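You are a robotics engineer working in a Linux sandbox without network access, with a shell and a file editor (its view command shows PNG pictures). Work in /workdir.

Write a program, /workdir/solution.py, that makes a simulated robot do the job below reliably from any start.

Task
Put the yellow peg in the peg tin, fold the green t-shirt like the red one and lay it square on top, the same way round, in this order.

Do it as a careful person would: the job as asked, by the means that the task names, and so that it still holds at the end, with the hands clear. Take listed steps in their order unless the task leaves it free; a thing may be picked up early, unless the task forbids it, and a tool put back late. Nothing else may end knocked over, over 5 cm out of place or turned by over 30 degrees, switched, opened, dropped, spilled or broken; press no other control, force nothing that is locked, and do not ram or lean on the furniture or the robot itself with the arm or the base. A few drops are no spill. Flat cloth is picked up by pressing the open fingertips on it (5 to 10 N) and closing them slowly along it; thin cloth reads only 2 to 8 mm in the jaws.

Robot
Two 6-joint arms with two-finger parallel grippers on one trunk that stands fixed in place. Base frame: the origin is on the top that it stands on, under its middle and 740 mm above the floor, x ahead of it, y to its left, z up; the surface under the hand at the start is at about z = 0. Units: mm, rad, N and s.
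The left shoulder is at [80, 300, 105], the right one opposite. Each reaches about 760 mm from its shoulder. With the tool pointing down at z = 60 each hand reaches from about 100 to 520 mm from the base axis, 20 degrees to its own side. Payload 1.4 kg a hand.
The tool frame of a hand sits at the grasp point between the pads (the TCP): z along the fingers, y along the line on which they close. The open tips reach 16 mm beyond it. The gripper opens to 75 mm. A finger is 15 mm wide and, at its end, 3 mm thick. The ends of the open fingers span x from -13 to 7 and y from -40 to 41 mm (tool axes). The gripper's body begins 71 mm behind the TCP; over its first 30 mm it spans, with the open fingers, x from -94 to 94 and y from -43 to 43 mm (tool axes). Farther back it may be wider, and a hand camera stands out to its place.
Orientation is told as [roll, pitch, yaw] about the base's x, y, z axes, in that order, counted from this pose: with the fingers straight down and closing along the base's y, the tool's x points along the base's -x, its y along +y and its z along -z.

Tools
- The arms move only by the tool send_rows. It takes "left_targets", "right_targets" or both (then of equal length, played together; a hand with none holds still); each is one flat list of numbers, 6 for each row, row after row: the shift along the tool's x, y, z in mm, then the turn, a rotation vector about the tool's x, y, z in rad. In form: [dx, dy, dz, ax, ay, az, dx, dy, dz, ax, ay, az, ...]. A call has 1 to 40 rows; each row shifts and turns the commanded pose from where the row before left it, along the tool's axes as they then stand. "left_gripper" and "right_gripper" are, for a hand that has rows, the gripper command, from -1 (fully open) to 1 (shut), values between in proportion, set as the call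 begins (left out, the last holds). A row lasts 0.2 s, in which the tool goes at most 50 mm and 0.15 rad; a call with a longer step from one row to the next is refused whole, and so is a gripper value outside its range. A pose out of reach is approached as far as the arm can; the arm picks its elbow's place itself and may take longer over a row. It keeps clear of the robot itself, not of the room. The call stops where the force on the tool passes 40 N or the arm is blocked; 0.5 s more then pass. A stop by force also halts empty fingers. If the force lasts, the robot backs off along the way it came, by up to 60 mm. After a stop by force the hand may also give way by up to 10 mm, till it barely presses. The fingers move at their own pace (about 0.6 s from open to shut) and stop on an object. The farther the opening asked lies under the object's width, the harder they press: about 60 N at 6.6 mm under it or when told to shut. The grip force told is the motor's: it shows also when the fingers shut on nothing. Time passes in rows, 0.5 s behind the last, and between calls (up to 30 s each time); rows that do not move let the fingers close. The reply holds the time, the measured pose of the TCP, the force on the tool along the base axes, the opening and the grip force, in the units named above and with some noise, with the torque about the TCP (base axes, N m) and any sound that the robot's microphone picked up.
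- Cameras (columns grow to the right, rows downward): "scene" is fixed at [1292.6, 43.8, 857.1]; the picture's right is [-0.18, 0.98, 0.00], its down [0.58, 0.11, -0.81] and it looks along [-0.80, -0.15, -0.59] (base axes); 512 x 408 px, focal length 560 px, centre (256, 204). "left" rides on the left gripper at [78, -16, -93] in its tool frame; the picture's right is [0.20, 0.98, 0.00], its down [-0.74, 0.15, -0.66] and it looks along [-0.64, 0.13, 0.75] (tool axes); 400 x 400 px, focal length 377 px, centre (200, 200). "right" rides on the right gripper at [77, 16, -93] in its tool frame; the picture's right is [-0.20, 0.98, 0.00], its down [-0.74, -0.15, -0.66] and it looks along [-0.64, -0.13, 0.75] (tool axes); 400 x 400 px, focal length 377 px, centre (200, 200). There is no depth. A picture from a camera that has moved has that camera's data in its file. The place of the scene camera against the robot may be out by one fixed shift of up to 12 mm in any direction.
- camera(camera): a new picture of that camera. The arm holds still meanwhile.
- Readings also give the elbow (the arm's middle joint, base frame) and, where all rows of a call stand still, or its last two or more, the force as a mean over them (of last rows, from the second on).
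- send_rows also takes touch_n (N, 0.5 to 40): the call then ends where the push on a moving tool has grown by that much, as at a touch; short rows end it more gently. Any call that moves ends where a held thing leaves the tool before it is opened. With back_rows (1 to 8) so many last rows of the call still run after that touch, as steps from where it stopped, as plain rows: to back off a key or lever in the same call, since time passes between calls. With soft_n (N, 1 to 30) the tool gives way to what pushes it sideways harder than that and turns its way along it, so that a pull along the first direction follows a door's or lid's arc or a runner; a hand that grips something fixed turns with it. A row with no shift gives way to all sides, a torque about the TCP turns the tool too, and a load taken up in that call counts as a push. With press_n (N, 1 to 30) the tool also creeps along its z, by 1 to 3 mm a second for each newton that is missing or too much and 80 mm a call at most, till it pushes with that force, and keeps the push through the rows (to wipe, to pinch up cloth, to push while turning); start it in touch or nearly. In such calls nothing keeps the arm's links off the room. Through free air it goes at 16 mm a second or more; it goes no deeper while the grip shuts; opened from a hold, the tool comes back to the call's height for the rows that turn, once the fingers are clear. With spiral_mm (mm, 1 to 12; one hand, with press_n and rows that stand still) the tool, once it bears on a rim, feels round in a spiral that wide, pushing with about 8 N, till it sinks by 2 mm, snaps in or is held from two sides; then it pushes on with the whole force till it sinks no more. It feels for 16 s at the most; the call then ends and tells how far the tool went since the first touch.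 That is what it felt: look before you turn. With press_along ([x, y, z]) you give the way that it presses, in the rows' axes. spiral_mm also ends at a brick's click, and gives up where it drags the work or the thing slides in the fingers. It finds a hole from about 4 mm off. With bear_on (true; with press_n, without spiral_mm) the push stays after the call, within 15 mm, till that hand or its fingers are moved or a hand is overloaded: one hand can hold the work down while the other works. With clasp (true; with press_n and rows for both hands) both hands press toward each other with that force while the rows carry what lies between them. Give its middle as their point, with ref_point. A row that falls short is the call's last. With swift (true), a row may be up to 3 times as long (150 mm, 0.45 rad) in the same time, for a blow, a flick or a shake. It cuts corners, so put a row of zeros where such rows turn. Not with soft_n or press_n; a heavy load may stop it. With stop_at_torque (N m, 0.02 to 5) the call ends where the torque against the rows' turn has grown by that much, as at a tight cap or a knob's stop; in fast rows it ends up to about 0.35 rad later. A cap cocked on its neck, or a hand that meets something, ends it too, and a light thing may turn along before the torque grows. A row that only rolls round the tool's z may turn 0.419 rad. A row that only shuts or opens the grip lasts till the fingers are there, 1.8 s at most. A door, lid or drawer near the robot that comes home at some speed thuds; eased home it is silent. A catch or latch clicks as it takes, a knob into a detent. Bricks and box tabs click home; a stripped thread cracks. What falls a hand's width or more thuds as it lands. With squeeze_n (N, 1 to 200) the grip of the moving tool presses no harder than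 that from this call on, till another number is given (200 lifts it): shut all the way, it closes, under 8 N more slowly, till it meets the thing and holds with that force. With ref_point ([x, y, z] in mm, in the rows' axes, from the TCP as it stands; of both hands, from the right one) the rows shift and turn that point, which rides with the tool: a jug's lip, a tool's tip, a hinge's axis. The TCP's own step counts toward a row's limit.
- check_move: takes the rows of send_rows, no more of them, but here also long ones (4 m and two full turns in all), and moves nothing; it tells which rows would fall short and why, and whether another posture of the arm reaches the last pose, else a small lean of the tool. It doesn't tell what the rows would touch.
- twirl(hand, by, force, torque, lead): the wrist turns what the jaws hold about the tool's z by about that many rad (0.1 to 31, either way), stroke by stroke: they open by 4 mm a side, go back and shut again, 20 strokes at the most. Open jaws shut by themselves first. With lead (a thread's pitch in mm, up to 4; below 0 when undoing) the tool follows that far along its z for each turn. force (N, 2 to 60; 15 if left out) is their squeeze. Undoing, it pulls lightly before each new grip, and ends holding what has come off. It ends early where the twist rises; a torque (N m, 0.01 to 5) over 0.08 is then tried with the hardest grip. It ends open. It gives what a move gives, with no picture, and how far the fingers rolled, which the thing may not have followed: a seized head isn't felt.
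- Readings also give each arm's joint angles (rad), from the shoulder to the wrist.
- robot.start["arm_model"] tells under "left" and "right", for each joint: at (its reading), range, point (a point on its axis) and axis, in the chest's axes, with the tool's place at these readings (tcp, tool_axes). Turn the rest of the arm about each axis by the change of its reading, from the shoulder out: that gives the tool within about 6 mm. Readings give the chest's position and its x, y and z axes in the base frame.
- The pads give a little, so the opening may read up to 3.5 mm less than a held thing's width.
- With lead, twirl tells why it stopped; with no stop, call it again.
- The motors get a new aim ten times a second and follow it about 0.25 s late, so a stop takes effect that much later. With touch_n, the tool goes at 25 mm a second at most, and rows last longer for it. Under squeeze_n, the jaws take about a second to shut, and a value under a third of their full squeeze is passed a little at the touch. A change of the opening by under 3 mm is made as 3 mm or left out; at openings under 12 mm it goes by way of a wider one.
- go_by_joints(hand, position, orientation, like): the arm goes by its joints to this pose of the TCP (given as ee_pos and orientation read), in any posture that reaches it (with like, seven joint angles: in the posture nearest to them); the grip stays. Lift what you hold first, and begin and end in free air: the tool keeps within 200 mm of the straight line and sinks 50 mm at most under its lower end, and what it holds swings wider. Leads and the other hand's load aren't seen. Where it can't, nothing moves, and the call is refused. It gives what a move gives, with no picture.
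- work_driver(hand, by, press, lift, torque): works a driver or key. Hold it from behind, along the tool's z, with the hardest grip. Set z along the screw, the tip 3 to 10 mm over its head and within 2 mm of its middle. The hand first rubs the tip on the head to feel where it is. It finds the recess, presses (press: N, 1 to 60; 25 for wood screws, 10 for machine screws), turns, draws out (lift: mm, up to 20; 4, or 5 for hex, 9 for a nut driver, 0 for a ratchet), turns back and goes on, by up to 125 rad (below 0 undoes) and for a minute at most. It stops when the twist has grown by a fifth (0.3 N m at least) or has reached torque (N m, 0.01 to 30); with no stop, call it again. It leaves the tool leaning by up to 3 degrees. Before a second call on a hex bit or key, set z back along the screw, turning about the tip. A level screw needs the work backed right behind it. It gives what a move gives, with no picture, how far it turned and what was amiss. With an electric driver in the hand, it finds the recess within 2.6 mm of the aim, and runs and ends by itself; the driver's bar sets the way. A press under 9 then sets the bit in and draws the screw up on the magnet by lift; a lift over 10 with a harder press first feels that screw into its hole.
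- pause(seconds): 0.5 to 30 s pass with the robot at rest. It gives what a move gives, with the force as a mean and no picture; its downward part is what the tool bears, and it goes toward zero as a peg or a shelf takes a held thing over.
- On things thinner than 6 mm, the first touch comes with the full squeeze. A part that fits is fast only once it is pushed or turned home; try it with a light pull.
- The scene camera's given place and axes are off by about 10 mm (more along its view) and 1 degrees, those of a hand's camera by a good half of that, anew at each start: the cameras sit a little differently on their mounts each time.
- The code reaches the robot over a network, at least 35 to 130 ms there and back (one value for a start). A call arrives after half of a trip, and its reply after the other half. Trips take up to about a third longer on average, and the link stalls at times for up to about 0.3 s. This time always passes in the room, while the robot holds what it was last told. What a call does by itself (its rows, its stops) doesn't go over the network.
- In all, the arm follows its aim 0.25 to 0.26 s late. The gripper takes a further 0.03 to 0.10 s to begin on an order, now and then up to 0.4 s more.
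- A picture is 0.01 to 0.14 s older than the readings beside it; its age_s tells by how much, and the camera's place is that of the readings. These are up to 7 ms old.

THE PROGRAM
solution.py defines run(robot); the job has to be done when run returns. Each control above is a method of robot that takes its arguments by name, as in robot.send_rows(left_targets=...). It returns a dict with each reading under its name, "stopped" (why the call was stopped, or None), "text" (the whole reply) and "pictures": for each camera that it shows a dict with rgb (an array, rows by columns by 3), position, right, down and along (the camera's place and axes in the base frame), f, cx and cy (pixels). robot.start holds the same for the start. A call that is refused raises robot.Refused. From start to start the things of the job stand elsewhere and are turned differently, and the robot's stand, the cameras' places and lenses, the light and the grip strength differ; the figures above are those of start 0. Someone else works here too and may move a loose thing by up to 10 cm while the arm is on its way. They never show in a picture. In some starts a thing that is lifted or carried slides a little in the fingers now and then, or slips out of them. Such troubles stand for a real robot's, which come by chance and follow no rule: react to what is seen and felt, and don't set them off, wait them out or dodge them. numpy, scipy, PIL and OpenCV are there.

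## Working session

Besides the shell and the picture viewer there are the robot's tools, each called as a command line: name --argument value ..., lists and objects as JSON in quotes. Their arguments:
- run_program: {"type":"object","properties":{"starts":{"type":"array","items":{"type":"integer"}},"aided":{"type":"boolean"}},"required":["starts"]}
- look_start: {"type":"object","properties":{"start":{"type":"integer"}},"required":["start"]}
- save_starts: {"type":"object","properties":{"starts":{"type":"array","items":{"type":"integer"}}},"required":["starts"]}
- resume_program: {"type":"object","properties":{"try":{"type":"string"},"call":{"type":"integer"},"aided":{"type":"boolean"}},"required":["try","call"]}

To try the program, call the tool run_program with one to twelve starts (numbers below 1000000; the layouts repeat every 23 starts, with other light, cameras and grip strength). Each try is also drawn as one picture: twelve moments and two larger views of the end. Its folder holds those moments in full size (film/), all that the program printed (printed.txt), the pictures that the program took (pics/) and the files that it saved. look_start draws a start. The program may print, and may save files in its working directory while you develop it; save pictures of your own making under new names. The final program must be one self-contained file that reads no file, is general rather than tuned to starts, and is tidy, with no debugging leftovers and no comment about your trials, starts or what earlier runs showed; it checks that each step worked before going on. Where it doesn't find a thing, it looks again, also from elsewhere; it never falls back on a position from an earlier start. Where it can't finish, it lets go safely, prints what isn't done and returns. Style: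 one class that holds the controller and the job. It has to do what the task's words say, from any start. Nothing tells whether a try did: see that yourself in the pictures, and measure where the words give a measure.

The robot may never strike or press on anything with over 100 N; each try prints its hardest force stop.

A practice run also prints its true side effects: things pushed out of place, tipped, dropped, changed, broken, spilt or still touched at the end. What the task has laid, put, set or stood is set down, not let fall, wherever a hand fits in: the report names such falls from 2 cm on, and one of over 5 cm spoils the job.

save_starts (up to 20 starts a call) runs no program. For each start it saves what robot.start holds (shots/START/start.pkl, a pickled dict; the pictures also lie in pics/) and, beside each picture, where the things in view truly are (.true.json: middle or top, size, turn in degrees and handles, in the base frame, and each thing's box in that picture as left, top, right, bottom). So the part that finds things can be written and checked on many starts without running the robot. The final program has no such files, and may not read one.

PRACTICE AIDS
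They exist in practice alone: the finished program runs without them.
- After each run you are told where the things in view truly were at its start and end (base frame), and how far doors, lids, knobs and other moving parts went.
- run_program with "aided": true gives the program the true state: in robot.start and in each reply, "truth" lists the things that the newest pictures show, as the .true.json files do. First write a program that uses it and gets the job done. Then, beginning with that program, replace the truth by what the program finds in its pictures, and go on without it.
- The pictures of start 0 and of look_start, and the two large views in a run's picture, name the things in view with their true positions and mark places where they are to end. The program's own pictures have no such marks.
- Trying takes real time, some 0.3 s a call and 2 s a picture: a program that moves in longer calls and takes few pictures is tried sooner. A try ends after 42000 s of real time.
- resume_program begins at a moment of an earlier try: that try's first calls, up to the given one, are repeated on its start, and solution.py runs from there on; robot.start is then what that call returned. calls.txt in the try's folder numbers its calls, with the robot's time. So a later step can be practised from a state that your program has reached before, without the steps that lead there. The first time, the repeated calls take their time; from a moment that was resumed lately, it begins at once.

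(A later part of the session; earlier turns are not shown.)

```bash
cd /workdir; sed -n 1,420p solution.py
```

```text
"""Put the yellow peg in its tin, fold the green t-shirt and lay it on the red one.

Lengths are in mm and headings in degrees. A place is (x, y, heading); (u, v)
are the coordinates along that heading and to its left. A shirt's heading runs
from its collar to its other end.

The arms and their cameras are first calibrated on the outline of the flat
shirt. Its sides are then folded in, its collar end is folded over to the hem,
and the packet is turned on the table and drawn up onto the pile.
"""
from contextlib import suppress
from itertools import product
from types import SimpleNamespace

import cv2
import numpy as np
from scipy.ndimage import map_coordinates
from scipy.optimize import least_squares, minimize
from scipy.spatial.transform import Rotation

HANDS = ("left", "right")
SIDE = {"left": 1, "right": -1}
JOINTS = [0, 1, 3, 4, 5, 6]
DOWN = np.diag([-1.0, 1.0, -1.0])
TIP = np.array([-3.0, 0.0, 16.0])
OPEN = 75

# Spread of an arm's errors: joint offsets, camera turn, camera shift, hand shift.
ERROR_SPREAD = np.r_[np.radians([0.5, 0.5, 0.6, 2.3, 1.3, 1.5] + [0.4] * 3), [3.5] * 3, [3.0] * 3]

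# What the fingers hide in the right hand's picture, open and holding the peg.
FINGERS = (
    [(0, 212), (50, 160), (56, 144), (112, 144), (124, 190), (134, 280), (130, 352),
     (215, 360), (228, 400), (0, 400)],
    [(278, 108), (322, 94), (346, 94), (400, 142), (400, 400), (345, 400), (343, 325), (312, 315),
     (298, 220), (278, 155)],
)
HOLDING = ([(150, 0), (215, 0), (240, 140), (400, 330), (400, 400), (20, 400), (75, 270), (160, 170)],)

# The part of the table that is searched, as a grid, and where the cameras are aimed first.
CELL = 2.0
TABLE_X = np.arange(0, 740, CELL)
TABLE_Y = np.arange(-520, 780, CELL)
LOOK_LEFT, LOOK_AHEAD, LOOK_RIGHT = (400, 490), (400, 90), (420, -240)

# Half the outline of the flat shirt, from the middle of its neck, and the things' sizes.
HALF_SHIRT = np.array([
    (0, 0), (-2.2, 20.9), (-4.5, 31.1), (-8.6, 42.9), (-16.5, 53.5), (-6.7, 63.9), (-2.2, 72.6),
    (33.8, 162.6), (84.4, 249.3), (96.8, 260), (186.7, 203.5), (169.5, 166), (434.5, 166),
])
SHIRT = np.vstack([HALF_SHIRT, HALF_SHIRT[:0:-1] * (1, -1)])
SHIRT_LENGTH = 434.5
SHIRT_MIDDLE = np.array([SHIRT_LENGTH / 2, 0])
SLEEVE_GRIP = (137, 222)
FOLD_LINE = 86
LAYER = 1.4
PILE_TOP = 42
FOLDED = np.array([222.0, 184.0])
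PILE = np.array([229.0, 189.0])
BESIDE = np.array([0.0, -236.0])
PEG = np.array([90.0, 16.0])
TIN = np.array([135.0, 110.0])
TIN_RIM, TIN_FLOOR = 35, 4


def wrap(angle, period=360):
    return (angle + period / 2) % period - period / 2


def turning(heading):
    c, s = np.cos(np.radians(heading)), np.sin(np.radians(heading))
    return np.array([[c, s], [-s, c]])


def spot(place, uv):
    """Table coordinates of points given in a place's own."""
    return place[:2] + np.asarray(uv, float) @ turning(place[2])


def local(place, xy):
    """A place's own coordinates of points on the table."""
    return (np.asarray(xy, float) - place[:2]) @ turning(place[2]).T


def distance(a, b):
    return np.hypot(*(a[:2] - b[:2]))


def bearing(vector):
    return np.degrees(np.arctan2(vector[1], vector[0]))


def rectangle(size):
    return np.array([(1, 1), (-1, 1), (-1, -1), (1, -1)]) * size / 2


def about(axis, angle):
    x, y, z = axis
    cross = np.array([[0, -z, y], [z, 0, -x], [-y, x, 0]])
    return np.eye(3) + np.sin(angle) * cross + (1 - np.cos(angle)) * cross @ cross


def attitude(yaw, lean=0, tilt=0):
    """Tool axes: fingers leaning toward the yaw, and tilted about it toward its right."""
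    return Rotation.from_euler("ZXY", [yaw, -tilt, -lean], degrees=True).as_matrix() @ DOWN


def arch(start, end, peak, count):
    """Points on the half ellipse from start (left out) to end."""
    start, end = np.array(start, float), np.array(end, float)
    angles = np.linspace(0, np.pi, count + 1)[1:]
    points = start + np.outer((1 - np.cos(angles)) / 2, end - start)
    points[:, 2] += (peak - points[:, 2]) * np.sin(angles)
    return list(points)


def filled(polygon, half, cell):
    """A square mask, reaching `half` from the origin, that is 1 inside the polygon."""
    middle = int(half / cell)
    mask = np.zeros((2 * middle + 1,) * 2, np.uint8)
    corners = np.round((polygon[:, ::-1] / cell + middle) * 16).astype(np.int32)
    return cv2.fillPoly(mask, [corners], 1, shift=4)


def disc(radius):
    return cv2.getStructuringElement(cv2.MORPH_ELLIPSE, (2 * int(radius / CELL) + 1,) * 2)


def balanced(rgb):
    """The picture with its red so scaled that the wood is as warm as usual, whatever the light."""
    r, g, b = np.log(rgb[::4, ::4].reshape(-1, 3).T + 4)
    warmth = (r - g)[(r > g) & (g > b) & (r - g < 0.6) & (g > np.log(50))]
    cast = np.clip(np.median(warmth) - 0.25, -0.18, 0.18) if len(warmth) else 0
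    return rgb * np.float32([np.exp(-cast), 1, 1])


def colours(rgb):
    """Masks of the things' colours, by ratios that bear changes of the light."""
    r, g, b = np.moveaxis(np.log(cv2.GaussianBlur(rgb, (0, 0), 0.8) + 4), -1, 0)
    greenness, blueness = 2 * g - r - b, b - r
    green = (r - g < -0.12) & (greenness > 0.3)
    glaring = g > np.log(250)
    return {
        "green": green,
        "red": (r - g > 0.55) & (greenness < -0.35),
        "yellow": ((blueness < -0.6) | glaring) & (greenness > 0.35),
        "grey": (blueness > -0.3) & (abs(greenness) < 0.15),
        "rim": (blueness - cv2.GaussianBlur(blueness, (0, 0), 4) > 0.05) & ~green,
    }


def green_edges(rgb):
    """Pixels (column, row) where green cloth borders on something reddish, such as wood."""
    blurred = cv2.GaussianBlur(rgb, (0, 0), 0.7)
    excess = blurred[..., 1] - blurred[..., 0]
    share = excess / (blurred[..., 1] + blurred[..., 0] + 10)
    points = []
    for axis, a, b in ((0, excess[:-1], excess[1:]), (1, excess[:, :-1], excess[:, 1:])):
        crossing = (a > 0) != (b > 0)
        found = np.argwhere(crossing).astype(float)
        found[:, axis] += a[crossing] / (a - b)[crossing]
        points.append(found)
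    points = np.vstack(points).T
    slopes = np.gradient(cv2.GaussianBlur(excess, (0, 0), 1.2))
    inward = np.array([map_coordinates(slope, points, order=1) for slope in slopes])
    inward /= np.linalg.norm(inward, axis=0) + 1e-9
    inside, near, far = (map_coordinates(share, points + k * inward, order=1) for k in (3, -3, -5))
    bluish = map_coordinates(blurred[..., 2] - blurred[..., 1], points + 3 * inward, order=1) > 0
    return points.T[(inside > 0.06) & (near < -0.05) & (far < -0.05) & ~bluish, ::-1]


class Job:
    """The controller of both arms and the job that it does with them."""

    def __init__(self, robot):
        self.robot = robot
        self.readings = robot.start
        self.arms = {hand: self.model_arm(hand) for hand in HANDS}
        for hand in HANDS:
            self.take_readings_as_command(hand)
        inside = filled(SHIRT - SHIRT_MIDDLE, 350, 0.5)
        self.shirt_field = 0.5 * (cv2.distanceTransform(1 - inside, cv2.DIST_L2, 0)
                                  - cv2.distanceTransform(inside, cv2.DIST_L2, 0))
        self.cloth = self.size = self.tin = self.pile = self.table_end = None

    # ------------------------------------------------------------ the arms' model

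    def model_arm(self, hand):
        start = self.robot.start
        given, chest = start["arm_model"][hand], np.array(start["chest position"])
        points = np.array(given["point"])[JOINTS] + chest
        axes = np.array(given["axis"])[JOINTS]
        axes /= np.linalg.norm(axes, axis=1)[:, None]
        tcp = np.array(given["tcp"]) + chest
        tool = Rotation.from_matrix(np.array(given["tool_axes"]).T).as_matrix()
        wrist = points[4] + axes[4] * ((points[5] - points[4]) @ axes[4])
        picture = start["pictures"][hand]
        arm = SimpleNamespace(
            at=np.array(given["at"])[JOINTS], limits=np.array(given["range"])[JOINTS],
            points=points, axes=axes, tcp=tcp, tool=tool, base=points[0, :2],
            wrist_to_tcp=tool.T @ (tcp - wrist),
            links=np.linalg.norm(np.diff([*points[1:4], wrist], axis=0), axis=1),
            sign=np.sign([axes[0, 2], 1, 1, 1, -axes[4] @ tool[:, 0], -axes[5] @ tool[:, 2]]),
            lens=tool.T @ (picture["position"] - tcp),
            lens_axes=tool.T @ np.array([picture[k] for k in ("right", "down", "along")]).T,
            error=np.zeros(len(ERROR_SPREAD)), shift=np.zeros(3))
        arm.zero = arm.at - arm.sign * self.link_angles(arm, tcp, tool)[0]
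        arm.home = arm.zero + arm.sign * self.link_angles(arm, (400, arm.base[1], 100), DOWN)[0]
        return arm

    @staticmethod
    def forward(arm, joints):
        """The TCP and the tool's axes that the joint angles give."""
        turn, shift = np.eye(3), np.zeros(3)
        for point, axis, angle in zip(arm.points, arm.axes, joints - arm.at):
            step = about(axis, angle)
            shift = shift + turn @ (point - step @ point)
            turn = turn @ step
        return turn @ arm.tcp + shift, turn @ arm.tool

    @staticmethod
    def link_angles(arm, tcp, tool):
        """The angles between the links for a pose, and how much more the arm could stretch."""
        upper, fore, last = arm.links
        wrist = tcp - tool @ arm.wrist_to_tcp
        out = wrist[:2] - arm.base
        swing = np.arctan2(out[1], out[0])
        m = about((0, 0, 1), -swing) @ tool @ DOWN
        pitch = np.arctan2(m[0, 2], m[2, 2])
        x = np.hypot(*out) - np.hypot(*(arm.points[1, :2] - arm.base)) + last * np.sin(pitch)
        z = wrist[2] - arm.points[1, 2] + last * np.cos(pitch)
        bend = np.arccos(np.clip((x * x + z * z - upper ** 2 - fore ** 2) / (2 * upper * fore), -1, 1))
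        rise = np.arctan2(x, z) - np.arctan2(fore * np.sin(bend), upper + fore * np.cos(bend))
        angles = [swing, rise, bend, pitch - rise - bend,
                  -np.arcsin(np.clip(m[1, 2], -1, 1)), np.arctan2(m[1, 0], m[1, 1])]
        return np.array(angles), upper + fore - np.hypot(x, z)

    def set_error(self, hand, error):
        arm = self.arms[hand]
        arm.error = error
        arm.shift = (self.forward(arm, arm.home)[0] + error[12:]
                     - self.forward(arm, arm.home + error[:6])[0])

    def true_pose(self, hand, joints):
        arm = self.arms[hand]
        tcp, tool = self.forward(arm, joints + arm.error[:6])
        return tcp + arm.shift, tool

    def solve(self, hand, tip, tool):
        """Joint angles that truly put the fingertips there, and their margin to the limits."""
        arm = self.arms[hand]
        angles, spare = self.link_angles(arm, tip - tool @ TIP - arm.shift, tool)
        joints = arm.zero + arm.sign * angles - arm.error[:6]
        return joints, min(*(joints - arm.limits[:, 0]), *(arm.limits[:, 1] - joints),
                           spare / 100 - 0.02)

    def reach(self, hand, xy, z, tool, near=230):
        """Joint angles for a pose, leaning outward where it is far and inward near the base."""
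        out = xy - self.arms[hand].base
        radius = np.hypot(*out)
        axis = np.array([out[1], -out[0], 0]) / radius
        for lean in np.arange(min(0, 0.3 * (radius - near)), 70):
            joints, margin = self.solve(hand, np.r_[xy, z], about(axis, np.radians(lean)) @ tool)
            if margin > 0.07:
                return joints
        raise RuntimeError(f"the {hand} hand can't reach {np.round(np.r_[xy, z])}")

    def facing(self, hand, xy, heading):
        """That heading or its opposite, whichever points away from the arm's base."""
        outward = bearing(xy - self.arms[hand].base)
        return outward + wrap(heading - outward, 180)

    def joints(self, hand):
        return np.array(self.readings[f"{hand}_joint angles"])[JOINTS]

    def tip(self, hand, joints=None):
        tcp, tool = self.true_pose(hand, self.joints(hand) if joints is None else joints)
        return tcp + tool @ TIP

    def gap(self, hand):
        return self.readings[f"{hand}_finger_gap"]

    # ------------------------------------------------------------ moving

    def take_readings_as_command(self, hand):
        arm = self.arms[hand]
        arm.aim = self.joints(hand)
        arm.command = self.forward(arm, arm.aim)

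    def rows_to(self, hand, goal, count):
        """`count` rows from the command to the goal's joint angles, and the pose they end in."""
        arm = self.arms[hand]
        tcp, tool = arm.command
        rows = []
        for joints in np.linspace(arm.aim, goal, count + 1)[1:]:
            next_tcp, next_tool = self.forward(arm, joints)
            rows.append(np.r_[tool.T @ (next_tcp - tcp),
                              Rotation.from_matrix(tool.T @ next_tool).as_rotvec()])
            tcp, tool = next_tcp, next_tool
        return np.array(rows), (tcp, tool)

    def move(self, paths, gap=None, step=46, turn=0.14, **options):
        """Lead hands together through their lists of joint angles; False if stopped short."""
        rows = {hand: [] for hand in paths}
        for goals in zip(*paths.values()):
            count, excess = 1, np.inf
            while excess > 1:
                legs = {hand: self.rows_to(hand, goal, count) for hand, goal in zip(paths, goals)}
                excess = max((np.linalg.norm(leg.reshape(-1, 2, 3), axis=2) / (step, turn)).max()
                             for leg, _ in legs.values())
                count = int(count * excess) + 1
            for (hand, (leg, pose)), goal in zip(legs.items(), goals):
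                rows[hand] += leg.tolist()
                self.arms[hand].aim, self.arms[hand].command = goal, pose
        for first in range(0, max(map(len, rows.values())), 40):
            call = dict(options)
            for hand in paths:
                call[f"{hand}_targets"] = sum(rows[hand][first:first + 40], [])
                if gap is not None:
                    call[f"{hand}_gripper"] = 1 - 2 * gap / OPEN
            self.readings = self.robot.send_rows(**call)
            if self.readings["stopped"] or "out of reach" in self.readings["text"]:
                for hand in paths:
                    self.take_readings_as_command(hand)
                return False
        return True

    def travel(self, hand, goal, gap=OPEN):
        """Go through free air, on a way that is no lower than its ends."""
        for _ in range(2):
            start = self.arms[hand].aim
            floor = min(self.tip(hand, start)[2], self.tip(hand, goal)[2], 130) - 5
            shares = np.linspace(0, 1, 9)[1:, None]
            for raised in np.arange(0, 0.6, 0.1):
                way = start + shares * (goal - start)
                way[:, 1] -= raised * np.sin(np.pi * shares[:, 0])
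                if min(self.tip(hand, joints)[2] for joints in way) > floor:
                    break
            if self.move({hand: list(way) if raised else [goal]}, gap):
                return
        raise RuntimeError(f"the {hand} arm is blocked on its way")

    def rise(self, hand, z, gap=None):
        """Take the load off the hand where it stands and lift it straight up."""
        here, tip = self.joints(hand), self.tip(hand)
        tool = self.true_pose(hand, here)[1]
        heights = np.linspace(tip[2], max(z, tip[2]), 4)[1:]
        self.move({hand: [here] + [self.reach(hand, tip[:2], h, tool, 0) for h in heights]}, gap)

    def let_go(self, hand, height=130):
        """Lower what the hand still holds till it touches, open the fingers and lift them clear."""
        tip, tool = self.tip(hand), self.true_pose(hand, self.joints(hand))[1]
        if self.holds(hand) and tip[2] > 25:
            self.move({hand: [self.reach(hand, tip[:2], 12, tool, 0)]}, step=10, touch_n=12)
        self.move({hand: [self.joints(hand)] * 3}, np.clip(self.gap(hand), 30, OPEN), squeeze_n=200)
        self.rise(hand, height)

    def overview(self, hand, target, roll, slant):
        """Joint angles from which the hand's camera sees the target from as high as it can."""
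        arm = self.arms[hand]
        sight = arm.lens_axes @ (0, -0.15, 1) / np.hypot(0.15, 1)

        def cost(joints):
            tcp, tool = self.true_pose(hand, joints)
            lens = tcp + tool @ arm.lens
            ray = np.r_[target, 0] - lens
            ray /= np.linalg.norm(ray)
            return (-lens[2] + 30000 * np.sum((ray - tool @ sight) ** 2)
                    + 2 * max(0, np.degrees(np.arccos(-ray[2])) - slant) ** 2)

        swing = np.radians(bearing(target - arm.base))
        guess = [-swing - 0.45 * roll, -0.2, 1.3, 1.45, 1.57 - 0.6 * roll, 2.0 * roll]
        return minimize(cost, guess, bounds=arm.limits + (0.08, -0.08), options={"maxiter": 60}).x

    def park(self, hand):
        self.travel(hand, self.overview(hand, np.array([410.0, SIDE[hand] * 420]), -1, 25))

    # ------------------------------------------------------------ seeing

    def look(self, hand):
        """Take a picture with the hand's camera."""
        picture = self.robot.camera(camera=hand)["pictures"][hand]
        joints = self.joints(hand)
        tcp, tool = self.forward(self.arms[hand], joints)
        rgb = picture["rgb"].astype(np.float32)
        shot = SimpleNamespace(
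            hand=hand, joints=joints, focal=picture["f"], colours=colours(rgb),
            centre=np.array([picture["cx"], picture["cy"]]) - 0.5,
            lens=tool.T @ (picture["position"] - tcp),
            axes=tool.T @ np.array([picture[k] for k in ("right", "down", "along")]).T)
        hidden = [np.array(part, np.int32) for part in (FINGERS if self.gap(hand) > 60 else HOLDING)]
        shot.clear = cv2.fillPoly(np.ones(rgb.shape[:2], np.float32), hidden, 0)[:, ::-SIDE[hand]]
        edges = green_edges(balanced(rgb))
        edges = edges[shot.clear[edges[:, 1].astype(int), edges[:, 0].astype(int)] > 0]
        edges = edges[self.rays(shot, edges)[1][:, 2] < -0.35]
        shot.edges = edges[self.on_plane(shot, edges, 0)[:, 0] < TABLE_X[-1]]
        return shot

    def look_from_above(self, hand, target, roll, slant):
        self.travel(hand, self.overview(hand, np.array(target, float), roll, slant))
        return self.look(hand)

    def look_from_near(self, hand, xy, z, yaw):
        self.travel(hand, self.reach(hand, xy, z, attitude(yaw)))
        return self.look(hand)

    def survey(self, hand, target, slant, find, name, shots=()):
        """Look from one side after another till `find` is sure; its result and the pictures.

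        `find` gives a place and a score, which is 1 or more where it is sure. A little less will
        do once further views have brought nothing better.
        """
        shots = list(shots)
        side = SIDE[hand]
        views = [(np.add(target, offset), roll)
                 for offset in ((0, 0), (80, 0), (0, side * 110), (-80, 0), (0, -side * 110))
                 for roll in (side, -side)]
        while True:
            place, score = find(shots[-2:]) if shots else (None, 0)
            if score >= min(1, 1.06 - 0.03 * len(shots)):
```

```bash
cd /workdir; sed -n 420,760p solution.py
```

```text
            if score >= min(1, 1.06 - 0.03 * len(shots)):
                return place, shots[-2:]
            if not views:
                raise RuntimeError(f"can't make out {name}")
            aim, roll = views.pop(0)
            if score > 0.7 and len(shots) % 4 in (1, 2):
                aim = place[:2]
            with suppress(RuntimeError):
                shots.append(self.look_from_above(hand, aim, roll, slant))

    def camera_pose(self, shot):
        error = self.arms[shot.hand].error
        tcp, tool = self.true_pose(shot.hand, shot.joints)
        return (tcp + tool @ (shot.lens + error[9:12]),
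                tool @ Rotation.from_rotvec(error[6:9]).as_matrix() @ shot.axes)

    def rays(self, shot, pixels):
        lens, axes = self.camera_pose(shot)
        return lens, np.c_[(pixels - shot.centre) / shot.focal, np.ones(len(pixels))] @ axes.T

    def on_plane(self, shot, pixels, z):
        lens, rays = self.rays(shot, pixels)
        return lens[:2] + rays[:, :2] * (z - lens[2]) / rays[:, 2:]

    def evidence(self, shots, colour, z):
        """A map of the table: 1 where the colour shows at that height, -1 where not, 0 unseen."""
        x, y = np.meshgrid(TABLE_X, TABLE_Y, indexing="ij")
        total = np.zeros(x.shape, np.float32)
        for shot in shots:
            lens, axes = self.camera_pose(shot)
            seen = (np.dstack([x, y, np.full(x.shape, z)]) - lens) @ axes
            pixels = shot.centre + shot.focal * seen[..., :2] / np.maximum(seen[..., 2:], 1)
            votes = np.where(shot.colours[colour], shot.clear, -shot.clear)
            total += cv2.remap(votes, pixels.astype(np.float32), None, cv2.INTER_LINEAR)
        return np.clip(total, -1, 1)

    @staticmethod
    def match(evidence, outline, headings, rim=12, hollow=False):
        """The place where a solid or hollow shape fits a map best, and how well: 1 at the most."""
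        if hollow:
            evidence = cv2.dilate(np.maximum(evidence, 0), disc(2))
        else:
            evidence = cv2.morphologyEx(evidence, cv2.MORPH_CLOSE, disc(22)) / 2
        half = np.linalg.norm(outline, axis=1).max() + rim + CELL
        best = (None, -np.inf)
        for heading in headings:
            inside = filled(outline @ turning(heading), half, CELL).astype(np.float32)
            around = cv2.dilate(inside, disc(rim)) - cv2.dilate(inside, disc(4 * hollow))
            if hollow:
                inside -= cv2.erode(inside, disc(2))
            kernel = inside / inside.sum() - around / around.sum()
            score = cv2.filter2D(evidence, -1, kernel, borderType=cv2.BORDER_CONSTANT)
            i, j = np.unravel_index(score.argmax(), score.shape)
            if score[i, j] > best[1]:
                best = (np.array([TABLE_X[i], TABLE_Y[j], heading]), float(score[i, j]))
        return best

    @staticmethod
    def sample(evidence, place, size):
        """A map's values over a rectangle at a place, as rows along its heading."""
        u, v = np.meshgrid(*(np.linspace(-0.5, 0.5, 21) * side for side in size), indexing="ij")
        cells = (spot(place, np.dstack([u, v])) - (TABLE_X[0], TABLE_Y[0])) / CELL
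        return map_coordinates(evidence, np.moveaxis(cells, -1, 0), order=1)

    def off_shirt(self, place, points):
        """How far points lie outside the outline of the flat shirt."""
        cells = 2 * (local(place, points) - SHIRT_MIDDLE).T + len(self.shirt_field) // 2
        return map_coordinates(self.shirt_field, cells, order=1, mode="nearest")

    def fit_shirt(self, place, points):
        """The place near the given one where the flat shirt's outline runs through the points."""
        for scale in (8, 2):
            place = least_squares(self.off_shirt, place, args=(points,), loss="cauchy", f_scale=scale).x
        return place

    def find_shirt(self, shots, outline):
        place, score = self.match(self.evidence(shots, "green", 3), outline - SHIRT_MIDDLE,
                                  range(-30, 31, 3), rim=50)
        return place, score / 0.55

    def find_folded(self, shots, z):
        """The place and the size of the folded shirt; sure once all four sides are seen."""
        place, score = self.match(self.evidence(shots, "green", z), rectangle(self.size),
                                  self.cloth[2] + np.arange(-36, 37, 4), rim=30)
        points = np.vstack([self.on_plane(shot, shot.edges, z) for shot in shots])

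        def misfit(box):
            outside = np.max(abs(local(box, points)) - box[3:] / 2, axis=1)
            return np.r_[outside, 0.2 * (box[3:] - self.size)]

        box = np.r_[place, self.size]
        for scale in (10, 3):
            box = least_squares(misfit, box, loss="cauchy", f_scale=scale).x
        uv = local(box, points[abs(misfit(box)[:-2]) < 5])
        sides = (np.c_[uv, -uv] - np.tile(box[3:] / 2, 2)).argmax(axis=1)
        whole = np.bincount(sides, minlength=4).min() >= 20
        return box, min(score / 0.6, 1 if whole else 0.9)

    def find_pile(self, shots):
        """The red shirt's place; its print lies at the end away from the collar."""
        evidence = self.evidence(shots, "red", 32)
        outline = rectangle(FOLDED - (0, 6))
        rough = self.match(evidence, outline, range(-90, 90, 6))[0]
        place, score = self.match(evidence, outline, rough[2] + np.arange(-5, 6))
        printed = np.mean(self.sample(evidence, place, FOLDED - 30) < -0.5, axis=1)
        return place + (0, 0, 180 * (printed[:10].sum() > printed[11:].sum())), score / 0.7

    def find_peg(self, shots):
        place, score = self.match(self.evidence(shots, "yellow", 10), rectangle(PEG), range(0, 180, 4))
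        return place, score / 0.65

    def find_tin(self, shots, headings=range(0, 180, 3)):
        evidence = np.max([self.evidence([shot], "rim", TIN_RIM) for shot in shots], axis=0)
        place, score = self.match(evidence, rectangle(TIN - 2), headings, rim=14, hollow=True)
        return place, score / 0.68

    def measure_shirt(self, hand, target, outline=SHIRT):
        """Look roughly where the neck of the spread shirt lies; the pictures that show it."""
        middle, shots = self.survey(hand, target, 48, lambda shots: self.find_shirt(shots, outline),
                                    "the green shirt")
        self.cloth = np.r_[spot(middle, -SHIRT_MIDDLE), middle[2]]
        return shots

    def measure_cloth(self, floor=0):
        """Look where the folded shirt lies now, and how large it is; the pictures that show it."""
        box, shots = self.survey("left", self.cloth[:2], 40,
                                 lambda shots: self.find_folded(shots, floor + 12), "the folded shirt")
        self.cloth, self.size = box[:3], box[3:]
        return shots

    def measure_on_pile(self):
        """The points, in the pile's own coordinates, that the green shirt covers."""
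        self.cloth = self.pile
        evidence = self.evidence(self.measure_cloth(PILE_TOP), "green", PILE_TOP + 13)
        cells = np.argwhere(cv2.morphologyEx(evidence, cv2.MORPH_OPEN, disc(4)) > 0)
        points = local(self.pile, cells * CELL + (TABLE_X[0], TABLE_Y[0]))
        return points[np.all(abs(points) < PILE, axis=1)]

    def measure_pile(self):
        target = LOOK_LEFT if self.pile is None else self.pile[:2]
        self.pile, _ = self.survey("left", target, 25, self.find_pile, "the red shirt")
        self.table_end = max(self.table_end, *spot(self.pile, rectangle(FOLDED))[:, 0])

    # ------------------------------------------------------------ calibration

    def fit_arms(self, shots):
        """Fit the arms' errors and the shirt's place to the outline; the misfit that is left."""
        shots = [shot for shot in shots if len(shot.edges) > 20]
        edges = [shot.edges[::max(1, len(shot.edges) // 150)] for shot in shots]
        spread = np.r_[50, 50, 10, ERROR_SPREAD, ERROR_SPREAD]
        centre = np.r_[self.cloth, np.zeros(2 * len(ERROR_SPREAD))]

        def distances(x):
            self.cloth, *errors = np.split(centre + x * spread, [3, 3 + len(ERROR_SPREAD)])
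            for hand, error in zip(HANDS, errors):
                self.set_error(hand, error)
            return [self.off_shirt(self.cloth, self.on_plane(shot, pixels, 3))
                    for shot, pixels in zip(shots, edges)]

        def misfit(x, scale, weight):
            d = np.concatenate(distances(x))
            return np.r_[weight * np.sign(d) * np.sqrt(np.log1p((d / scale) ** 2)), x]

        x = np.zeros(len(spread))
        for stage in ((20, 0.5), (6, 0.5), (2, 0.25)):
            x = least_squares(misfit, x, args=stage, max_nfev=12).x
        return np.median(abs(np.concatenate(distances(x))))

    def calibrate(self):
        for _ in range(2):
            for hand in HANDS:
                self.park(hand)
            self.measure_shirt("right", LOOK_AHEAD)
            shots = []
            for hand in reversed(HANDS):
                side = SIDE[hand]
                for roll in (side, -side):
                    shots.append(self.look_from_above(hand, spot(self.cloth, (260, 0)), roll, 48))
                self.fit_arms(shots)
                for grip, yaw in (((200, 130), -90), (SLEEVE_GRIP, 0)):
                    xy = spot(self.cloth, np.multiply(grip, (1, side)))
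                    shots.append(self.look_from_near(hand, xy, 122, self.cloth[2] + side * yaw))
                self.park(hand)
            if self.fit_arms(shots) < 5:
                self.table_end = spot(self.cloth, SHIRT)[:, 0].max()
                return
        raise RuntimeError("the pictures don't agree on the outline of the green shirt")

    # ------------------------------------------------------------ the peg

    def put_peg_in_tin(self):
        """Pick the peg and set it down in the tin's free half, till a look shows it lying there."""
        hand, carried = "right", False
        at_tin = at_peg = LOOK_RIGHT
        for tries_left in range(4, -1, -1):
            self.tin, shots = self.survey(hand, at_tin, 25, self.find_tin, "the peg tin")
            peg, _ = self.survey(hand, at_peg, 25, self.find_peg, "the yellow peg", shots)
            confirmed = carried and distance(at_tin, self.tin) < 10
            at_tin, at_peg = self.tin[:2], peg[:2]
            if np.all(abs(local(self.tin, spot(peg, [(-40, 0), (40, 0)]))) < TIN / 2):
                self.park(hand)
                return
            hold = self.pick_peg(peg) if tries_left else None
            if hold is not None:
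                grey = self.evidence(shots, "grey", TIN_FLOOR + 8)
                slots = [np.r_[spot(self.tin, (0, v)), self.tin[2]] for v in (-21, 21)]
                free = max(slots, key=lambda slot: self.sample(grey, slot, (90, 36)).mean())
                self.set_peg_down(free, *hold, confirmed)
                carried = True
            self.rise(hand, 110)
        raise RuntimeError("the yellow peg is not in the tin")

    def pick_peg(self, peg):
        """Take the peg by its middle; the hand's yaw, lean and height at the grip, or None."""
        hand = "right"
        for z, back in ((105, 45), (45, 15)):
            yaw = self.facing(hand, peg[:2], peg[2])
            shot = self.look_from_near(hand, spot(np.r_[peg[:2], yaw], (-back, 0)), z, yaw)
            seen, score = self.find_peg([shot])
            if score < 0.65 or distance(seen, peg) > 25:
                return None
            peg = seen if z > 100 else peg
        tool = self.true_pose(hand, self.reach(hand, peg[:2], 4, attitude(yaw)))[1]
        z = 3 + 8 * abs(tool[2, 1])
        self.move({hand: [self.reach(hand, peg[:2], h, tool) for h in (40, 26, 26)]}, 42, step=15)
        xy = 2 * peg[:2] - self.tip(hand)[:2]
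        if not self.move({hand: [self.reach(hand, xy, z, tool)] * 2}, step=8):
            return None
        self.move({hand: [self.arms[hand].aim] * 6}, 0, squeeze_n=30)
        if not 9 < self.gap(hand) < 23:
            self.move({hand: [self.arms[hand].aim] * 2}, 42, squeeze_n=200)
            return None
        along = self.true_pose(hand, self.joints(hand))[1][:2, 2] @ turning(yaw)[0]
        return yaw, np.degrees(np.arcsin(along)), self.tip(hand)[2]

    def set_peg_down(self, slot, yaw, lean, height, confirmed):
        """Carry the peg low and level to its place in the tin and let go on the floor of it.

        If the tin isn't there on arrival, the peg is put back, unless a second survey has
        confirmed where the tin stands.
        """
        hand = "right"
        high, here = height + TIN_RIM + 11, np.r_[self.tip(hand)[:2], yaw]

        def pose(place, z):
            return self.reach(hand, place[:2], z, attitude(place[2], lean))

        slot = np.r_[slot[:2], self.facing(hand, slot[:2], slot[2])]
        before = np.r_[spot(slot, (-25, 0)), slot[2]]
        way = [pose(place, high) for place in np.linspace(here, before, 6)]
        self.rise(hand, high)
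        if self.gap(hand) > 9 and self.move({hand: way}, step=30):
            seen, score = self.find_tin([self.look(hand)], self.tin[2] + np.arange(-15, 16, 3))
            there = score > 0.35 and distance(seen, self.tin) < 22
            if there or confirmed:
                slot[:2] += there * (seen - self.tin)[:2] / 2
                self.move({hand: [pose(slot, high)] * 2}, step=15)
                slot[:2] += slot[:2] - self.tip(hand)[:2]
                self.move({hand: [pose(slot, height + TIN_FLOOR - 2)] * 2}, step=10)
            elif self.move({hand: way[::-1]}, step=30):
                self.move({hand: [pose(here, height - 2)] * 2}, step=10)
        self.move({hand: [self.arms[hand].aim] * 3}, 28, squeeze_n=200)

    # ------------------------------------------------------------ the shirt

    def pinch(self, hands, pose, opening, depth):
        """Press open fingertips on the cloth and close them along it; where each hand touched it.

        `pose` gives a hand's joint angles for a height.
        """
        def paths(*heights):
            return {hand: [pose(hand, depth + height) for height in heights] for hand in hands}

        pressed = self.move(paths(26, 17, 10, 4, 0), opening, step=13)
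        touched = {hand: self.tip(hand)[:2] for hand in hands}
        if pressed:
            self.move(paths(-0.2, -0.4, -0.6, -0.8), 0)
        return touched

    def holds(self, hand, layers=1):
        return LAYER * (layers - 0.3) < self.gap(hand) < 17

    def locate_sleeve(self, hand, first):
        """Fit the shirt's place to its unfolded part; how far out its other side lies."""
        side = SIDE[hand]
        outline = SHIRT.copy()
        if not first:
            outline[:, 1] = side * np.maximum(side * outline[:, 1], -FOLD_LINE)

        def fit(shots):
            points = np.vstack([self.on_plane(shot, shot.edges, 3) for shot in shots])
            flat = points[side * local(self.cloth, points)[:, 1] > (-300 if first else -55)]
            if len(flat) < 50:
                return self.cloth, points, np.inf
            place = self.fit_shirt(self.cloth, flat)
            return place, points, np.median(abs(self.off_shirt(place, flat)))

        def cuff(place):
            return spot(place, np.multiply(SLEEVE_GRIP, (1, side)))

        for _ in range(3):
            self.cloth, points, _ = fit(self.measure_shirt(hand, spot(self.cloth, (240, 0)), outline))
            u, v = (local(self.cloth, points) * (1, side)).T
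            far_side = v[(u > 60) & (u < 410) & (v < -55)]
            place, _, misfit = fit([self.look_from_near(hand, cuff(self.cloth), 122, self.cloth[2])])
            if misfit < 4 and distance(cuff(place), cuff(self.cloth)) < 30:
                self.cloth = place
                return -np.median(far_side) if len(far_side) else FOLD_LINE
        raise RuntimeError(f"the {hand} sleeve is not where it should be")

    def room_at_cuff(self, hand):
        """How far the finger that reaches round a cuff would stay from the tin."""
        finger = spot(self.cloth, np.add(SLEEVE_GRIP, (0, 20)) * (1, SIDE[hand]))
        return np.hypot(*np.maximum(abs(local(self.tin, finger)) - TIN / 2, 0))

    def fold_side(self, hand, first):
        """Carry a sleeve over the shirt's back, so that the whole side folds in behind it."""
        side = SIDE[hand]

        def pose(u, v, z):
            return self.reach(hand, spot(self.cloth, (u, side * v)), z, attitude(self.cloth[2]), 165)

        for attempt in range(4):
            spare = FOLD_LINE - self.locate_sleeve(hand, first)
            if not first and abs(spare) > 30:
                raise RuntimeError("the first side of the green shirt hasn't stayed folded")
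            line = FOLD_LINE + (0 if first else np.clip(spare, -8, 8))
            inward = 4 * attempt + np.clip(22 - self.room_at_cuff(hand), 0, 9)
            grip = np.subtract(SLEEVE_GRIP, (0, inward))
            self.travel(hand, pose(*grip, 50), 40)
            touched = self.pinch([hand], lambda _, z: pose(*grip, z), 40, -8 - 2.5 * attempt)
            if self.holds(hand):
                u, v = local(self.cloth, touched[hand]) * (1, side)
                end_u, end_v = u - 17, 2 * line - v + 44
                way = [(u, v, 14)] + arch((u, v, 14), (end_u, end_v, 16), 58, 6)
                if self.move({hand: [pose(*point) for point in way]}, step=140, turn=0.42, swift=True):
                    break
            self.let_go(hand)
        else:
            raise RuntimeError(f"the fingers keep no hold of the {hand} sleeve")
        away = ((3, 17), (9, 17), (25, 18), (45, 22), (60, 35), (65, 70))
```

```bash
cd /workdir; sed -n 760,1068p solution.py
```

```text
        away = ((3, 17), (9, 17), (25, 18), (45, 22), (60, 35), (65, 70))
        self.move({hand: [pose(end_u, end_v - on, z) for on, z in away]}, 18)
        self.rise(hand, 110)
        self.park(hand)

    def fold_sides(self):
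        """Begin on the right, or on the left to draw the right cuff away from the tin."""
        first, second = HANDS if self.room_at_cuff("right") < 14 else reversed(HANDS)
        self.fold_side(first, True)
        self.fold_side(second, False)
        self.cloth = np.r_[spot(self.cloth, SHIRT_MIDDLE), self.cloth[2]]
        self.size = np.array([SHIRT_LENGTH, 2 * FOLD_LINE])
        self.measure_cloth()
        if np.any(abs(self.size - (SHIRT_LENGTH, 2 * FOLD_LINE)) > 35):
            raise RuntimeError("the sides of the green shirt haven't stayed folded")

    def stroke(self, route, grip, yaw, depth, gap=OPEN):
        """Press the left fingertips on the cloth and lead it through the places of a route."""
        hand, start = "left", route[0]

        def pose(place, z):
            return self.reach(hand, spot(place, grip), z, attitude(yaw + place[2] - start[2]))

        self.travel(hand, pose(start, depth + 78), gap)
        self.move({hand: [pose(start, depth + 32), pose(start, depth)]}, step=15)
        places = [place for a, b in zip(route, route[1:]) for place in np.linspace(a, b, 7)[1:]]
        if self.move({hand: [pose(place, depth) for place in places]}, step=25):
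            lag = np.r_[spot(route[-1], grip) - self.tip(hand)[:2], 0]
            self.move({hand: [pose(route[-1] + lag, depth)] * 2}, step=15)
        self.rise(hand, depth + 82)

    def slide(self, route, grip, yaw, depth):
        """Slide the shirt over the table and look where it has come to lie."""
        self.stroke([self.cloth] + route, grip, yaw, depth)
        self.cloth = route[-1]
        self.measure_cloth()

    def tin_edge(self):
        """How far the tin reaches to the left."""
        return spot(self.tin, rectangle(TIN))[:, 1].max()

    def centre_strip(self):
        """Slide the shirt, its sides folded in, to where both hands reach both of its ends."""
        for slack in (1, 1, 1.3, 1.6, 2):
            lowest = max(25, self.tin_edge() + 115)
            goal = np.array([155 + SHIRT_LENGTH / 2, max(lowest, min(self.cloth[1], 55)), 0])
            if np.all(abs(goal - self.cloth) / slack < (10, 15, 5)):
                return
            way = local(self.cloth, goal[:2])
            grip = way / max(abs(way) / (120, 40))
            yaw = self.facing("left", spot(self.cloth, grip), bearing(goal - self.cloth))
            self.slide([goal], grip, yaw, -6)
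        raise RuntimeError("the green shirt can't be slid into the reach of both hands")

    def locate_neck(self, hand, neck):
        """The neck's place as the hand sees it from beside its shoulder, or None if it isn't there."""
        side = SIDE[hand]
        shot = self.look_from_near(hand, spot(neck, (30, side * 130)), 122, neck[2] - side * 100)
        points = self.on_plane(shot, shot.edges, 3)
        u, v = local(neck, points).T
        points = points[(u < 30) & (abs(v) < FOLD_LINE - 14)]
        if len(points) < 50:
            return None
        place = self.fit_shirt(neck, points)
        return place if np.all(abs(place - neck) < (25, 25, 12)) else None

    def locate_hem(self, neck):
        """How much farther from the neck's place the hem lies now than on the flat shirt."""
        shifts = []
        for hand in HANDS:
            shot = self.look(hand)
            u, v = (local(neck, self.on_plane(shot, shot.edges, 5)) - (SHIRT_LENGTH, 0)).T
            found = u[(abs(u) < 40) & (abs(v) < FOLD_LINE - 10)]
            if len(found) > 20:
                shifts.append(np.median(found))
        return np.mean(shifts) if shifts else 0

    def at_shoulder(self, hand, neck, u, v, z, tilt=0):
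        """Joint angles for a hand that leans in from its side of the shirt; v counts toward it."""
        side = SIDE[hand]
        tool = attitude(neck[2] - side * np.interp(u, (0, 200), (100, 90)), 28, -side * tilt)
        return self.reach(hand, spot(neck, (u, side * v)), z, tool, 0)

    def pinch_shoulders(self, neck):
        """Take a shoulder in each hand; the (u, v) of each grip, or None.

        A hand that closes on nothing has pushed the cloth's edge back, and has moved toward the
        finger that bore the load. It tries again there, tilted onto its other finger.
        """
        grips, tilts, empty = {}, dict.fromkeys(HANDS, 4.5), HANDS
        for hand in HANDS:
            seen = self.locate_neck(hand, neck)
            if seen is None:
                return None
            u, v = local(neck, spot(seen, (12, SIDE[hand] * 70))) * (1, SIDE[hand])
            grips[hand] = np.array([u, (v + 70) / 2])
            self.travel(hand, self.at_shoulder(hand, neck, 60, 150, 90), 46)

        def pose(hand, z):
            return self.at_shoulder(hand, neck, *grips[hand], z, tilts[hand])

        for _ in range(3):
            self.move({hand: [pose(hand, 50)] for hand in empty}, 46)
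            touched = self.pinch(empty, pose, 46, -2.5)
            empty = [hand for hand in empty if not self.holds(hand)]
            if not empty:
                return grips
            for hand in empty:
                if self.gap(hand) < 17:
                    drift = local(neck, self.tip(hand)[:2]) - local(neck, touched[hand])
                    tilts[hand] += 3 if drift[0] > 0 else -4
                    grips[hand][0] -= 7
                self.let_go(hand, 50)
        return None

    def fold_across(self):
        """Carry both shoulders over to the hem, which turns the collar and the print up.

        A thin pinch has less cloth beyond it, so it is carried farther.
        """
        def together(ways, gap=None):
            return self.move({hand: [self.at_shoulder(hand, neck, *point) for point in way]
                              for hand, way in ways.items()}, gap)

        for _ in range(3):
            self.centre_strip()
            neck = np.r_[spot(self.cloth, (self.size[0] / 2 - SHIRT_LENGTH, 0)), self.cloth[2]]
            grips = self.pinch_shoulders(neck)
            if grips:
                thinner = 4.4 * LAYER - sum(map(self.gap, HANDS))
                end = SHIRT_LENGTH - 40 + np.clip(7 * thinner, 0, 10)
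                ways = {hand: np.array([(u, v, 16)] + arch((u, v, 14), (end, v + 3, 22), 90, 15))
                        for hand, (u, v) in grips.items()}
                if together({hand: way[:-4] for hand, way in ways.items()}):
                    break
            for hand in HANDS:
                self.let_go(hand)
            self.park("right")
            self.measure_cloth()
        else:
            raise RuntimeError("the shoulders can't be carried to the hem")
        shift = self.locate_hem(neck)
        ways = {hand: way[-4:] + (shift, 0, 0) for hand, way in ways.items()}
        together(ways)
        away = np.array([(3, 0, 0), (9, 0, 0), (25, 0, 1), (40, 0, 11), (45, 0, 48), (0, 90, 68)])
        together({hand: way[-1] + away for hand, way in ways.items()}, 20)
        self.park("right")
        self.cloth = np.r_[spot(neck, (SHIRT_LENGTH + shift - FOLDED[0] / 2 + 10, 0)), neck[2] + 180]
        self.size = FOLDED
        self.check_packet()

    def check_packet(self):
        self.measure_cloth()
        if np.any(abs(self.size - FOLDED) > 40):
            raise RuntimeError("the green shirt doesn't lie folded to the size of the red one")

    def turn_packet(self):
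        """Slide the packet to a free part of the table and turn it to the pile's heading."""
        self.measure_pile()
        pile_edge = spot(self.pile, rectangle(FOLDED))[:, 1].min()
        free = np.array([400, min(max(150, self.tin_edge() + 170), pile_edge - 165)])
        turn = 1.08 * wrap(self.pile[2] - self.cloth[2])
        yaw = bearing((free + self.cloth[:2]) / 2 - self.arms["left"].base) - turn / 2
        self.slide([np.r_[free, self.cloth[2] + share * turn] for share in (0.1, 1)], (0, 0), yaw, -2)

    def bring_beside_pile(self):
        """Slide the packet to the pile's right: in line with it, as far as the table's end allows."""
        for slack in (1, 1, 1.3, 1.6, 2):
            self.measure_pile()
            across = np.r_[self.pile[:2], wrap(self.pile[2], 180)]
            overhang = spot(across, rectangle(FOLDED) + BESIDE)[:, 0].max() - self.table_end
            beside = BESIDE - (max(0, overhang - 30) / turning(across[2])[0, 0], 0)
            turn = wrap(self.pile[2] - self.cloth[2])
            if np.all(abs(np.r_[local(across, self.cloth[:2]) - beside, turn]) / slack < (14, 14, 3.5)):
                return
            goal = np.r_[spot(across, beside), self.cloth[2] + 1.08 * turn]
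            yaw = bearing(goal[:2] - self.arms["left"].base) - turn
            if abs(wrap(yaw - bearing(self.cloth[:2] - self.arms["left"].base))) > 100:
                yaw = self.facing("left", self.cloth[:2], yaw)
            self.slide([goal], (0, 0), yaw, -2)
        raise RuntimeError("the folded shirt can't be lined up with the pile")

    def draw_onto_pile(self, attempt):
        """Pinch the packet's edge next to the pile, lift it over the pile and lay it down.

        A thin pinch has missed the packet's lower half and is let go again.
        """
        hand, opening, bite = "left", 64, 17 + 2 * attempt
        across = np.r_[spot(self.pile, (3, 0)), wrap(self.pile[2], 180)]
        packet = np.r_[spot(self.cloth, (-14, 0)), wrap(self.cloth[2], 180)]

        def grip(lean):
            return spot(packet, (0.25 * (lean - 8), self.size[1] / 2 - bite))

        def tilted(xy, z, heading, lean, most, least=-40):
            for tilt in range(most, least, -1):
                joints, margin = self.solve(hand, np.r_[xy, z], attitude(heading, lean, tilt))
                if margin > 0.06:
                    return joints
            return None

        def plan(lean, least):
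            """The ways over the pile and away from it.

            The cloth trails behind a leaning hand and toward where it came from, so such a hand
            goes farther out and farther on; so does one that holds a wide packet.
            """
            out = 0.3 * (lean - 8) - 0.035 * local(across, self.cloth[:2])[0]
            on = 0.85 * (self.size[1] - 180) + 0.1 * lean - 0.7 * least + 10 - bite
            way = [(*local(across, grip(lean)) + (0, 10), 35), (out, -115, 130), (out, -60, 148)]
            way += [(out, v + on, z) for v, z in ((-18, 170), (7, 165), (32, 140), (46, 100), (51, 58))]
            away = way[-1] + np.array([(0, 3, 0), (0, 10, 0), (0, 25, 2), (0, 35, 14), (0, 35, 54)])
            return [[tilted(spot(across, (u, v)), z, across[2], lean, 15 if v < -100 else 10, least)
                     for u, v, z in points] for points in (way, away)]

        def at_grip(_, z):
            return tilted(grip(lean), z + 7, packet[2], lean, 15 + 2 * attempt)

        for least, lean in product((-5, -15, -25, -35), range(0, 39, 2)):
            way, away = plan(lean, least)
            if all(joints is not None for joints in way + away + [at_grip(hand, 75)]):
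                break
        else:
            raise RuntimeError("the pile is out of reach")
        self.travel(hand, at_grip(hand, 75), opening)
        self.pinch([hand], at_grip, opening, -10 - 3 * attempt)
        if not (self.holds(hand, layers=3.5) and self.move({hand: way}, step=33)):
            self.let_go(hand)
            return False
        self.move({hand: away}, 30)
        self.rise(hand, 140)
        return True

    def lay_on_pile(self):
        for attempt in range(3):
            if self.draw_onto_pile(attempt):
                return
            self.check_packet()
            self.bring_beside_pile()
        raise RuntimeError("the fingers keep no hold of the folded shirt")

    def square_up(self):
        """Smooth both shoulders toward the collar end, and pull the shirt into line with the pile."""
        def pull(grip, by):
            yaw = bearing(spot(self.pile, grip) - self.arms["left"].base)
            route = [self.pile, np.r_[spot(self.pile, by), self.pile[2]]]
            self.stroke(route, grip, yaw, PILE_TOP + 4, 40)

        ahead = 1 if abs(wrap(self.pile[2])) < 90 else -1
        for side in (-ahead, ahead):
            pull((-44, 50 * side), (-22, 0))
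        for tries_left in (3, 2, 1, 0):
            points = self.measure_on_pile()
            u, v = points.T
            ends = v[u < u.min() + 70], v[u > u.max() - 70]
            collar, fold = ((end.max() + end.min()) / 2 for end in ends)
            aside, along = fold + 4 * ahead, (u.max() + u.min()) / 2
            if tries_left and (abs(aside) > 10 or aside * (fold - collar) > 50):
                back = -np.sign(aside)
                grip = (np.clip(20 + 2.5 * back * (collar - fold), 10, 45), 25 * back)
                pull(grip, (0, back * min(12 + 0.8 * abs(fold), 28)))
            elif tries_left and along > 6:
                pull((-30, 0), (-min(14 + along, 28), 0))
            else:
                break
        off = abs(np.array([points.max(axis=0), -points.min(axis=0)]) - PILE / 2).max()
        skew = abs(bearing((np.ptp(u) - 70, fold - collar)))
        if off > 25 or skew > 8:
            raise RuntimeError(f"the green shirt lies {off:.0f} mm and {skew:.0f} degrees off the pile")

    # ------------------------------------------------------------ the job

    def steps(self):
        return [
            ("looking over the table", self.calibrate),
            ("putting the peg in the tin", self.put_peg_in_tin),
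            ("folding the sides in", self.fold_sides),
            ("folding the shirt across", self.fold_across),
            ("turning the shirt", self.turn_packet),
            ("lining the shirt up with the pile", self.bring_beside_pile),
            ("laying the shirt on the pile", self.lay_on_pile),
            ("squaring the shirt on the pile", self.square_up),
        ]

    def withdraw(self):
        """Let go of what is still held and lift the hands clear."""
        for hand in HANDS:
            busy = self.tip(hand)[2] < 120 or self.gap(hand) < 17
            for action in [self.let_go] * int(busy) + [self.park]:
                try:
                    action(hand)
                except (RuntimeError, self.robot.Refused) as trouble:
                    print(f"Trouble while withdrawing: {trouble}.")

    def run(self):
        steps = self.steps()
        try:
            while steps:
                steps[0][1]()
                steps.pop(0)
        except (RuntimeError, self.robot.Refused) as trouble:
            print(f"Stopped: {trouble}. Not done: {', '.join(name for name, _ in steps)}.")
        else:
            print("The peg is in the tin and the green shirt lies folded on the red one.")
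        self.withdraw()


def run(robot):
    Job(robot).run()
```

```bash
cd /workdir; cat dev/dry056.txt; ps aux | grep dry | head; ls dev; ls runs | tail -15; cat dev/dry*.py | head -150
```

```text
== 0
Stopped: the fingers keep no hold of the folded shirt. Not done: laying the shirt on the pile, squaring the shirt on the pile.
  time 321.6 looks 42
== 1
agent    10320  0.0  0.0   4320  2628 ?        S    02:10   0:00 grep dry
__pycache__
base.py
cal.pkl
cal.py
cal2.pkl
cal2.py
cal3.pkl
cal3.py
cal4.py
cal5.py
cal6.py
cal7.py
calv.py
clr.py
cnt.py
coll.pkl
coll.py
cross.py
d1.txt
d2.txt
draw.py
dry.py
dry056.txt
e1.py
e2.py
e3.py
e4.py
e5.py
ends.py
ends2.py
exp_drag.py
exp_fold.py
exp_iron.py
exp_iron_base.py
exp_land.py
exp_land_base.py
exp_r.py
exp_sh.py
exp_sl.py
exp_slide.py
fake.py
fin.py
first.py
fk.sh
hem.py
hem2.py
hem3.py
hs.py
hull.py
job.py
job_023.py
job_024.py
job_025.py
job_027.py
job_029.py
job_041.py
job_042.py
job_048.py
job_049.py
job_051.py
job_052.py
job_054.py
job_056.py
kin.py
land.py
land2.py
land3.py
land4.py
lay.py
layouts.pkl
leans.py
lin.pkl
m2.py
mk.sh
mont.py
only_calib.py
outline.py
ov.py
ov2.py
p.py
pile.py
pile_data.py
pile_fit.py
piles.pkl
pin.py
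pin2.py
prep.pkl
prep.py
rect.py
rl.py
room.py
seq2.py
sh.py
show.sh
slides.py
slv.py
solution_025.py
sq.py
sqs.py
stage3.py
stages.py
stiff.py
strip.py
strips.py
tags.py
tail.py
tile.py
tilts.py
tin2.py
tin3.py
tinset.py
tru.py
v.py
views.py
vis.py
wb.pkl
wb.py
wb2.pkl
wb2.py
xi.sh
xl.sh
054_start666
054_start670
055_start670
056_start659
056_start671
056_start672
056_start673
056_start674
056_start675
056_start676
056_start677
056_start678
056_start690
056_start691
056_start693
"""dry run of job.py: kinematics, self-collision model and a flat-colour renderer"""
import sys,pickle,time,numpy as np,cv2
sys.path.insert(0,'/workdir/dev')
import job as J, coll
from fake import Fake
from kin import Rot
LAY=pickle.load(open('/workdir/dev/layouts.pkl','rb'))
class Dry(J.Job):
    def __init__(s,robot,n):
        super().__init__(robot); L=LAY[n%23]; g=L['green t-shirt']; c=np.array(g['own_corners'])[:2,:2].mean(0); o=np.array(g['neck'][:2])
        P=lambda k,d=0:np.r_[L[k]['centre'][:2],L[k]['yaw']+d]
        s.w=dict(shirt=np.r_[o,J.bearing(c-o)],out=J.SHIRT.copy(),peg=P('yellow peg'),tin=P('peg tin',-90),pile=P('folded red t-shirt',-90),z=3); robot.camera=s.render; s.stage=''; s.looks=0; s.low={}
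    def render(s,camera):
        a=s.arms[camera]; p,R=s.forward(a,s.joints(camera)); c=p+R@a.lens; A=R@a.lens_axes; im=np.zeros((400,400,3),'u1'); im[:]=(170,130,100); w=s.w; s.looks+=1
        def draw(poly,z,col):
            Q=np.vstack([np.linspace(a,b,20) for a,b in zip(poly,np.roll(poly,-1,0))]); Q=(np.c_[Q,np.full(len(Q),z)]-c)@A; Q=Q[Q[:,2]>20]
            if len(Q)>2: cv2.fillPoly(im,[((Q[:,:2]/Q[:,2:]*377+199.5)*16).astype('i4')],col,shift=4)
        draw(J.spot(w['pile'],J.rectangle(np.array([222,178]))),32,(160,70,70)); draw(J.spot(w['pile'],J.rectangle(np.array([70,90]))+[60,0]),32,(220,215,200))
        if s.size is not None and s.size[0]>300: o=J.SHIRT-J.SHIRT_MIDDLE; o[:,1]=np.clip(o[:,1],-89,89); draw(J.spot(s.cloth,o),3,(60,110,70))
        elif s.size is not None: draw(J.spot(s.cloth,J.rectangle(s.size)),55 if s.stage[:2]=='sq' else 12,(60,110,70))
        else: draw(J.spot(w['shirt'],w['out']),3,(60,110,70))
        draw(J.spot(w['tin'],J.rectangle(J.TIN)),35,(120,120,120)); draw(J.spot(w['tin'],J.rectangle(np.array([90,34]))+[0,-28]),18,(170,130,100)); draw(J.spot(w['peg'],J.rectangle(J.PEG)),10,(200,170,40))
        return dict(pictures={camera:dict(rgb=im,position=c,right=A[:,0],down=A[:,1],along=A[:,2],f=377.,cx=200,cy=200)})
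    def gap(s,h): g=super().gap(h); return 15 if g<5 and 'peg' in s.stage else g
    def set_peg_down(s,slot,*a,**k): super().set_peg_down(slot,*a,**k); s.w['peg']=slot
    def fold_side(s,h,first):
        super().fold_side(h,first); sg=J.SIDE[h]; o=s.w['out']; o[:,1]=sg*np.minimum(sg*o[:,1],89); s.w['shirt'][1]+=20*sg
    def survey(s,h,t,sl,find,name,shots=()):
        def f(x):
            r=find(x); print("     ",name,np.round(r[0]),round(r[1],2)) if V else 0; return r
        return super().survey(h,t,sl,f,name,shots)
    def move(s,paths,*a,**k):
        n=len(s.robot.trace); r=super().move(paths,*a,**k)
        return r
    def steps(s):
        def wrap(n,f):
            def g():
                s.stage=n; t=time.time(); s.robot.tag=n; f(); print(f'  {n}: t={s.readings["time"]} cpu={time.time()-t:.1f} looks={s.looks}') if V else 0
            return n,g
        return [wrap(*x) for x in super().steps()]
import fake
V='-v' in sys.argv
for a in sys.argv[1:]:
    if a=='-v': continue
    n=int(a); r=Fake(n); r.tag=''; seen={}
    def pr(*x,r=r,seen=seen):
        k=(r.tag,x[0]); v=min(x[-1]) if 'near' in x[0] else -x[3]
        if k not in seen or v<seen[k][0]: seen[k]=(v,x[1:],r.r['left_ee_pos'],r.r['right_ee_pos'])
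    fake.print=pr; print('==',n); j=Dry(r,n); j.run(); print('  time',r.r['time'],'looks',j.looks)
    for k,v in seen.items(): print('  ',k,v[1],np.round(v[2]),np.round(v[3]))
```

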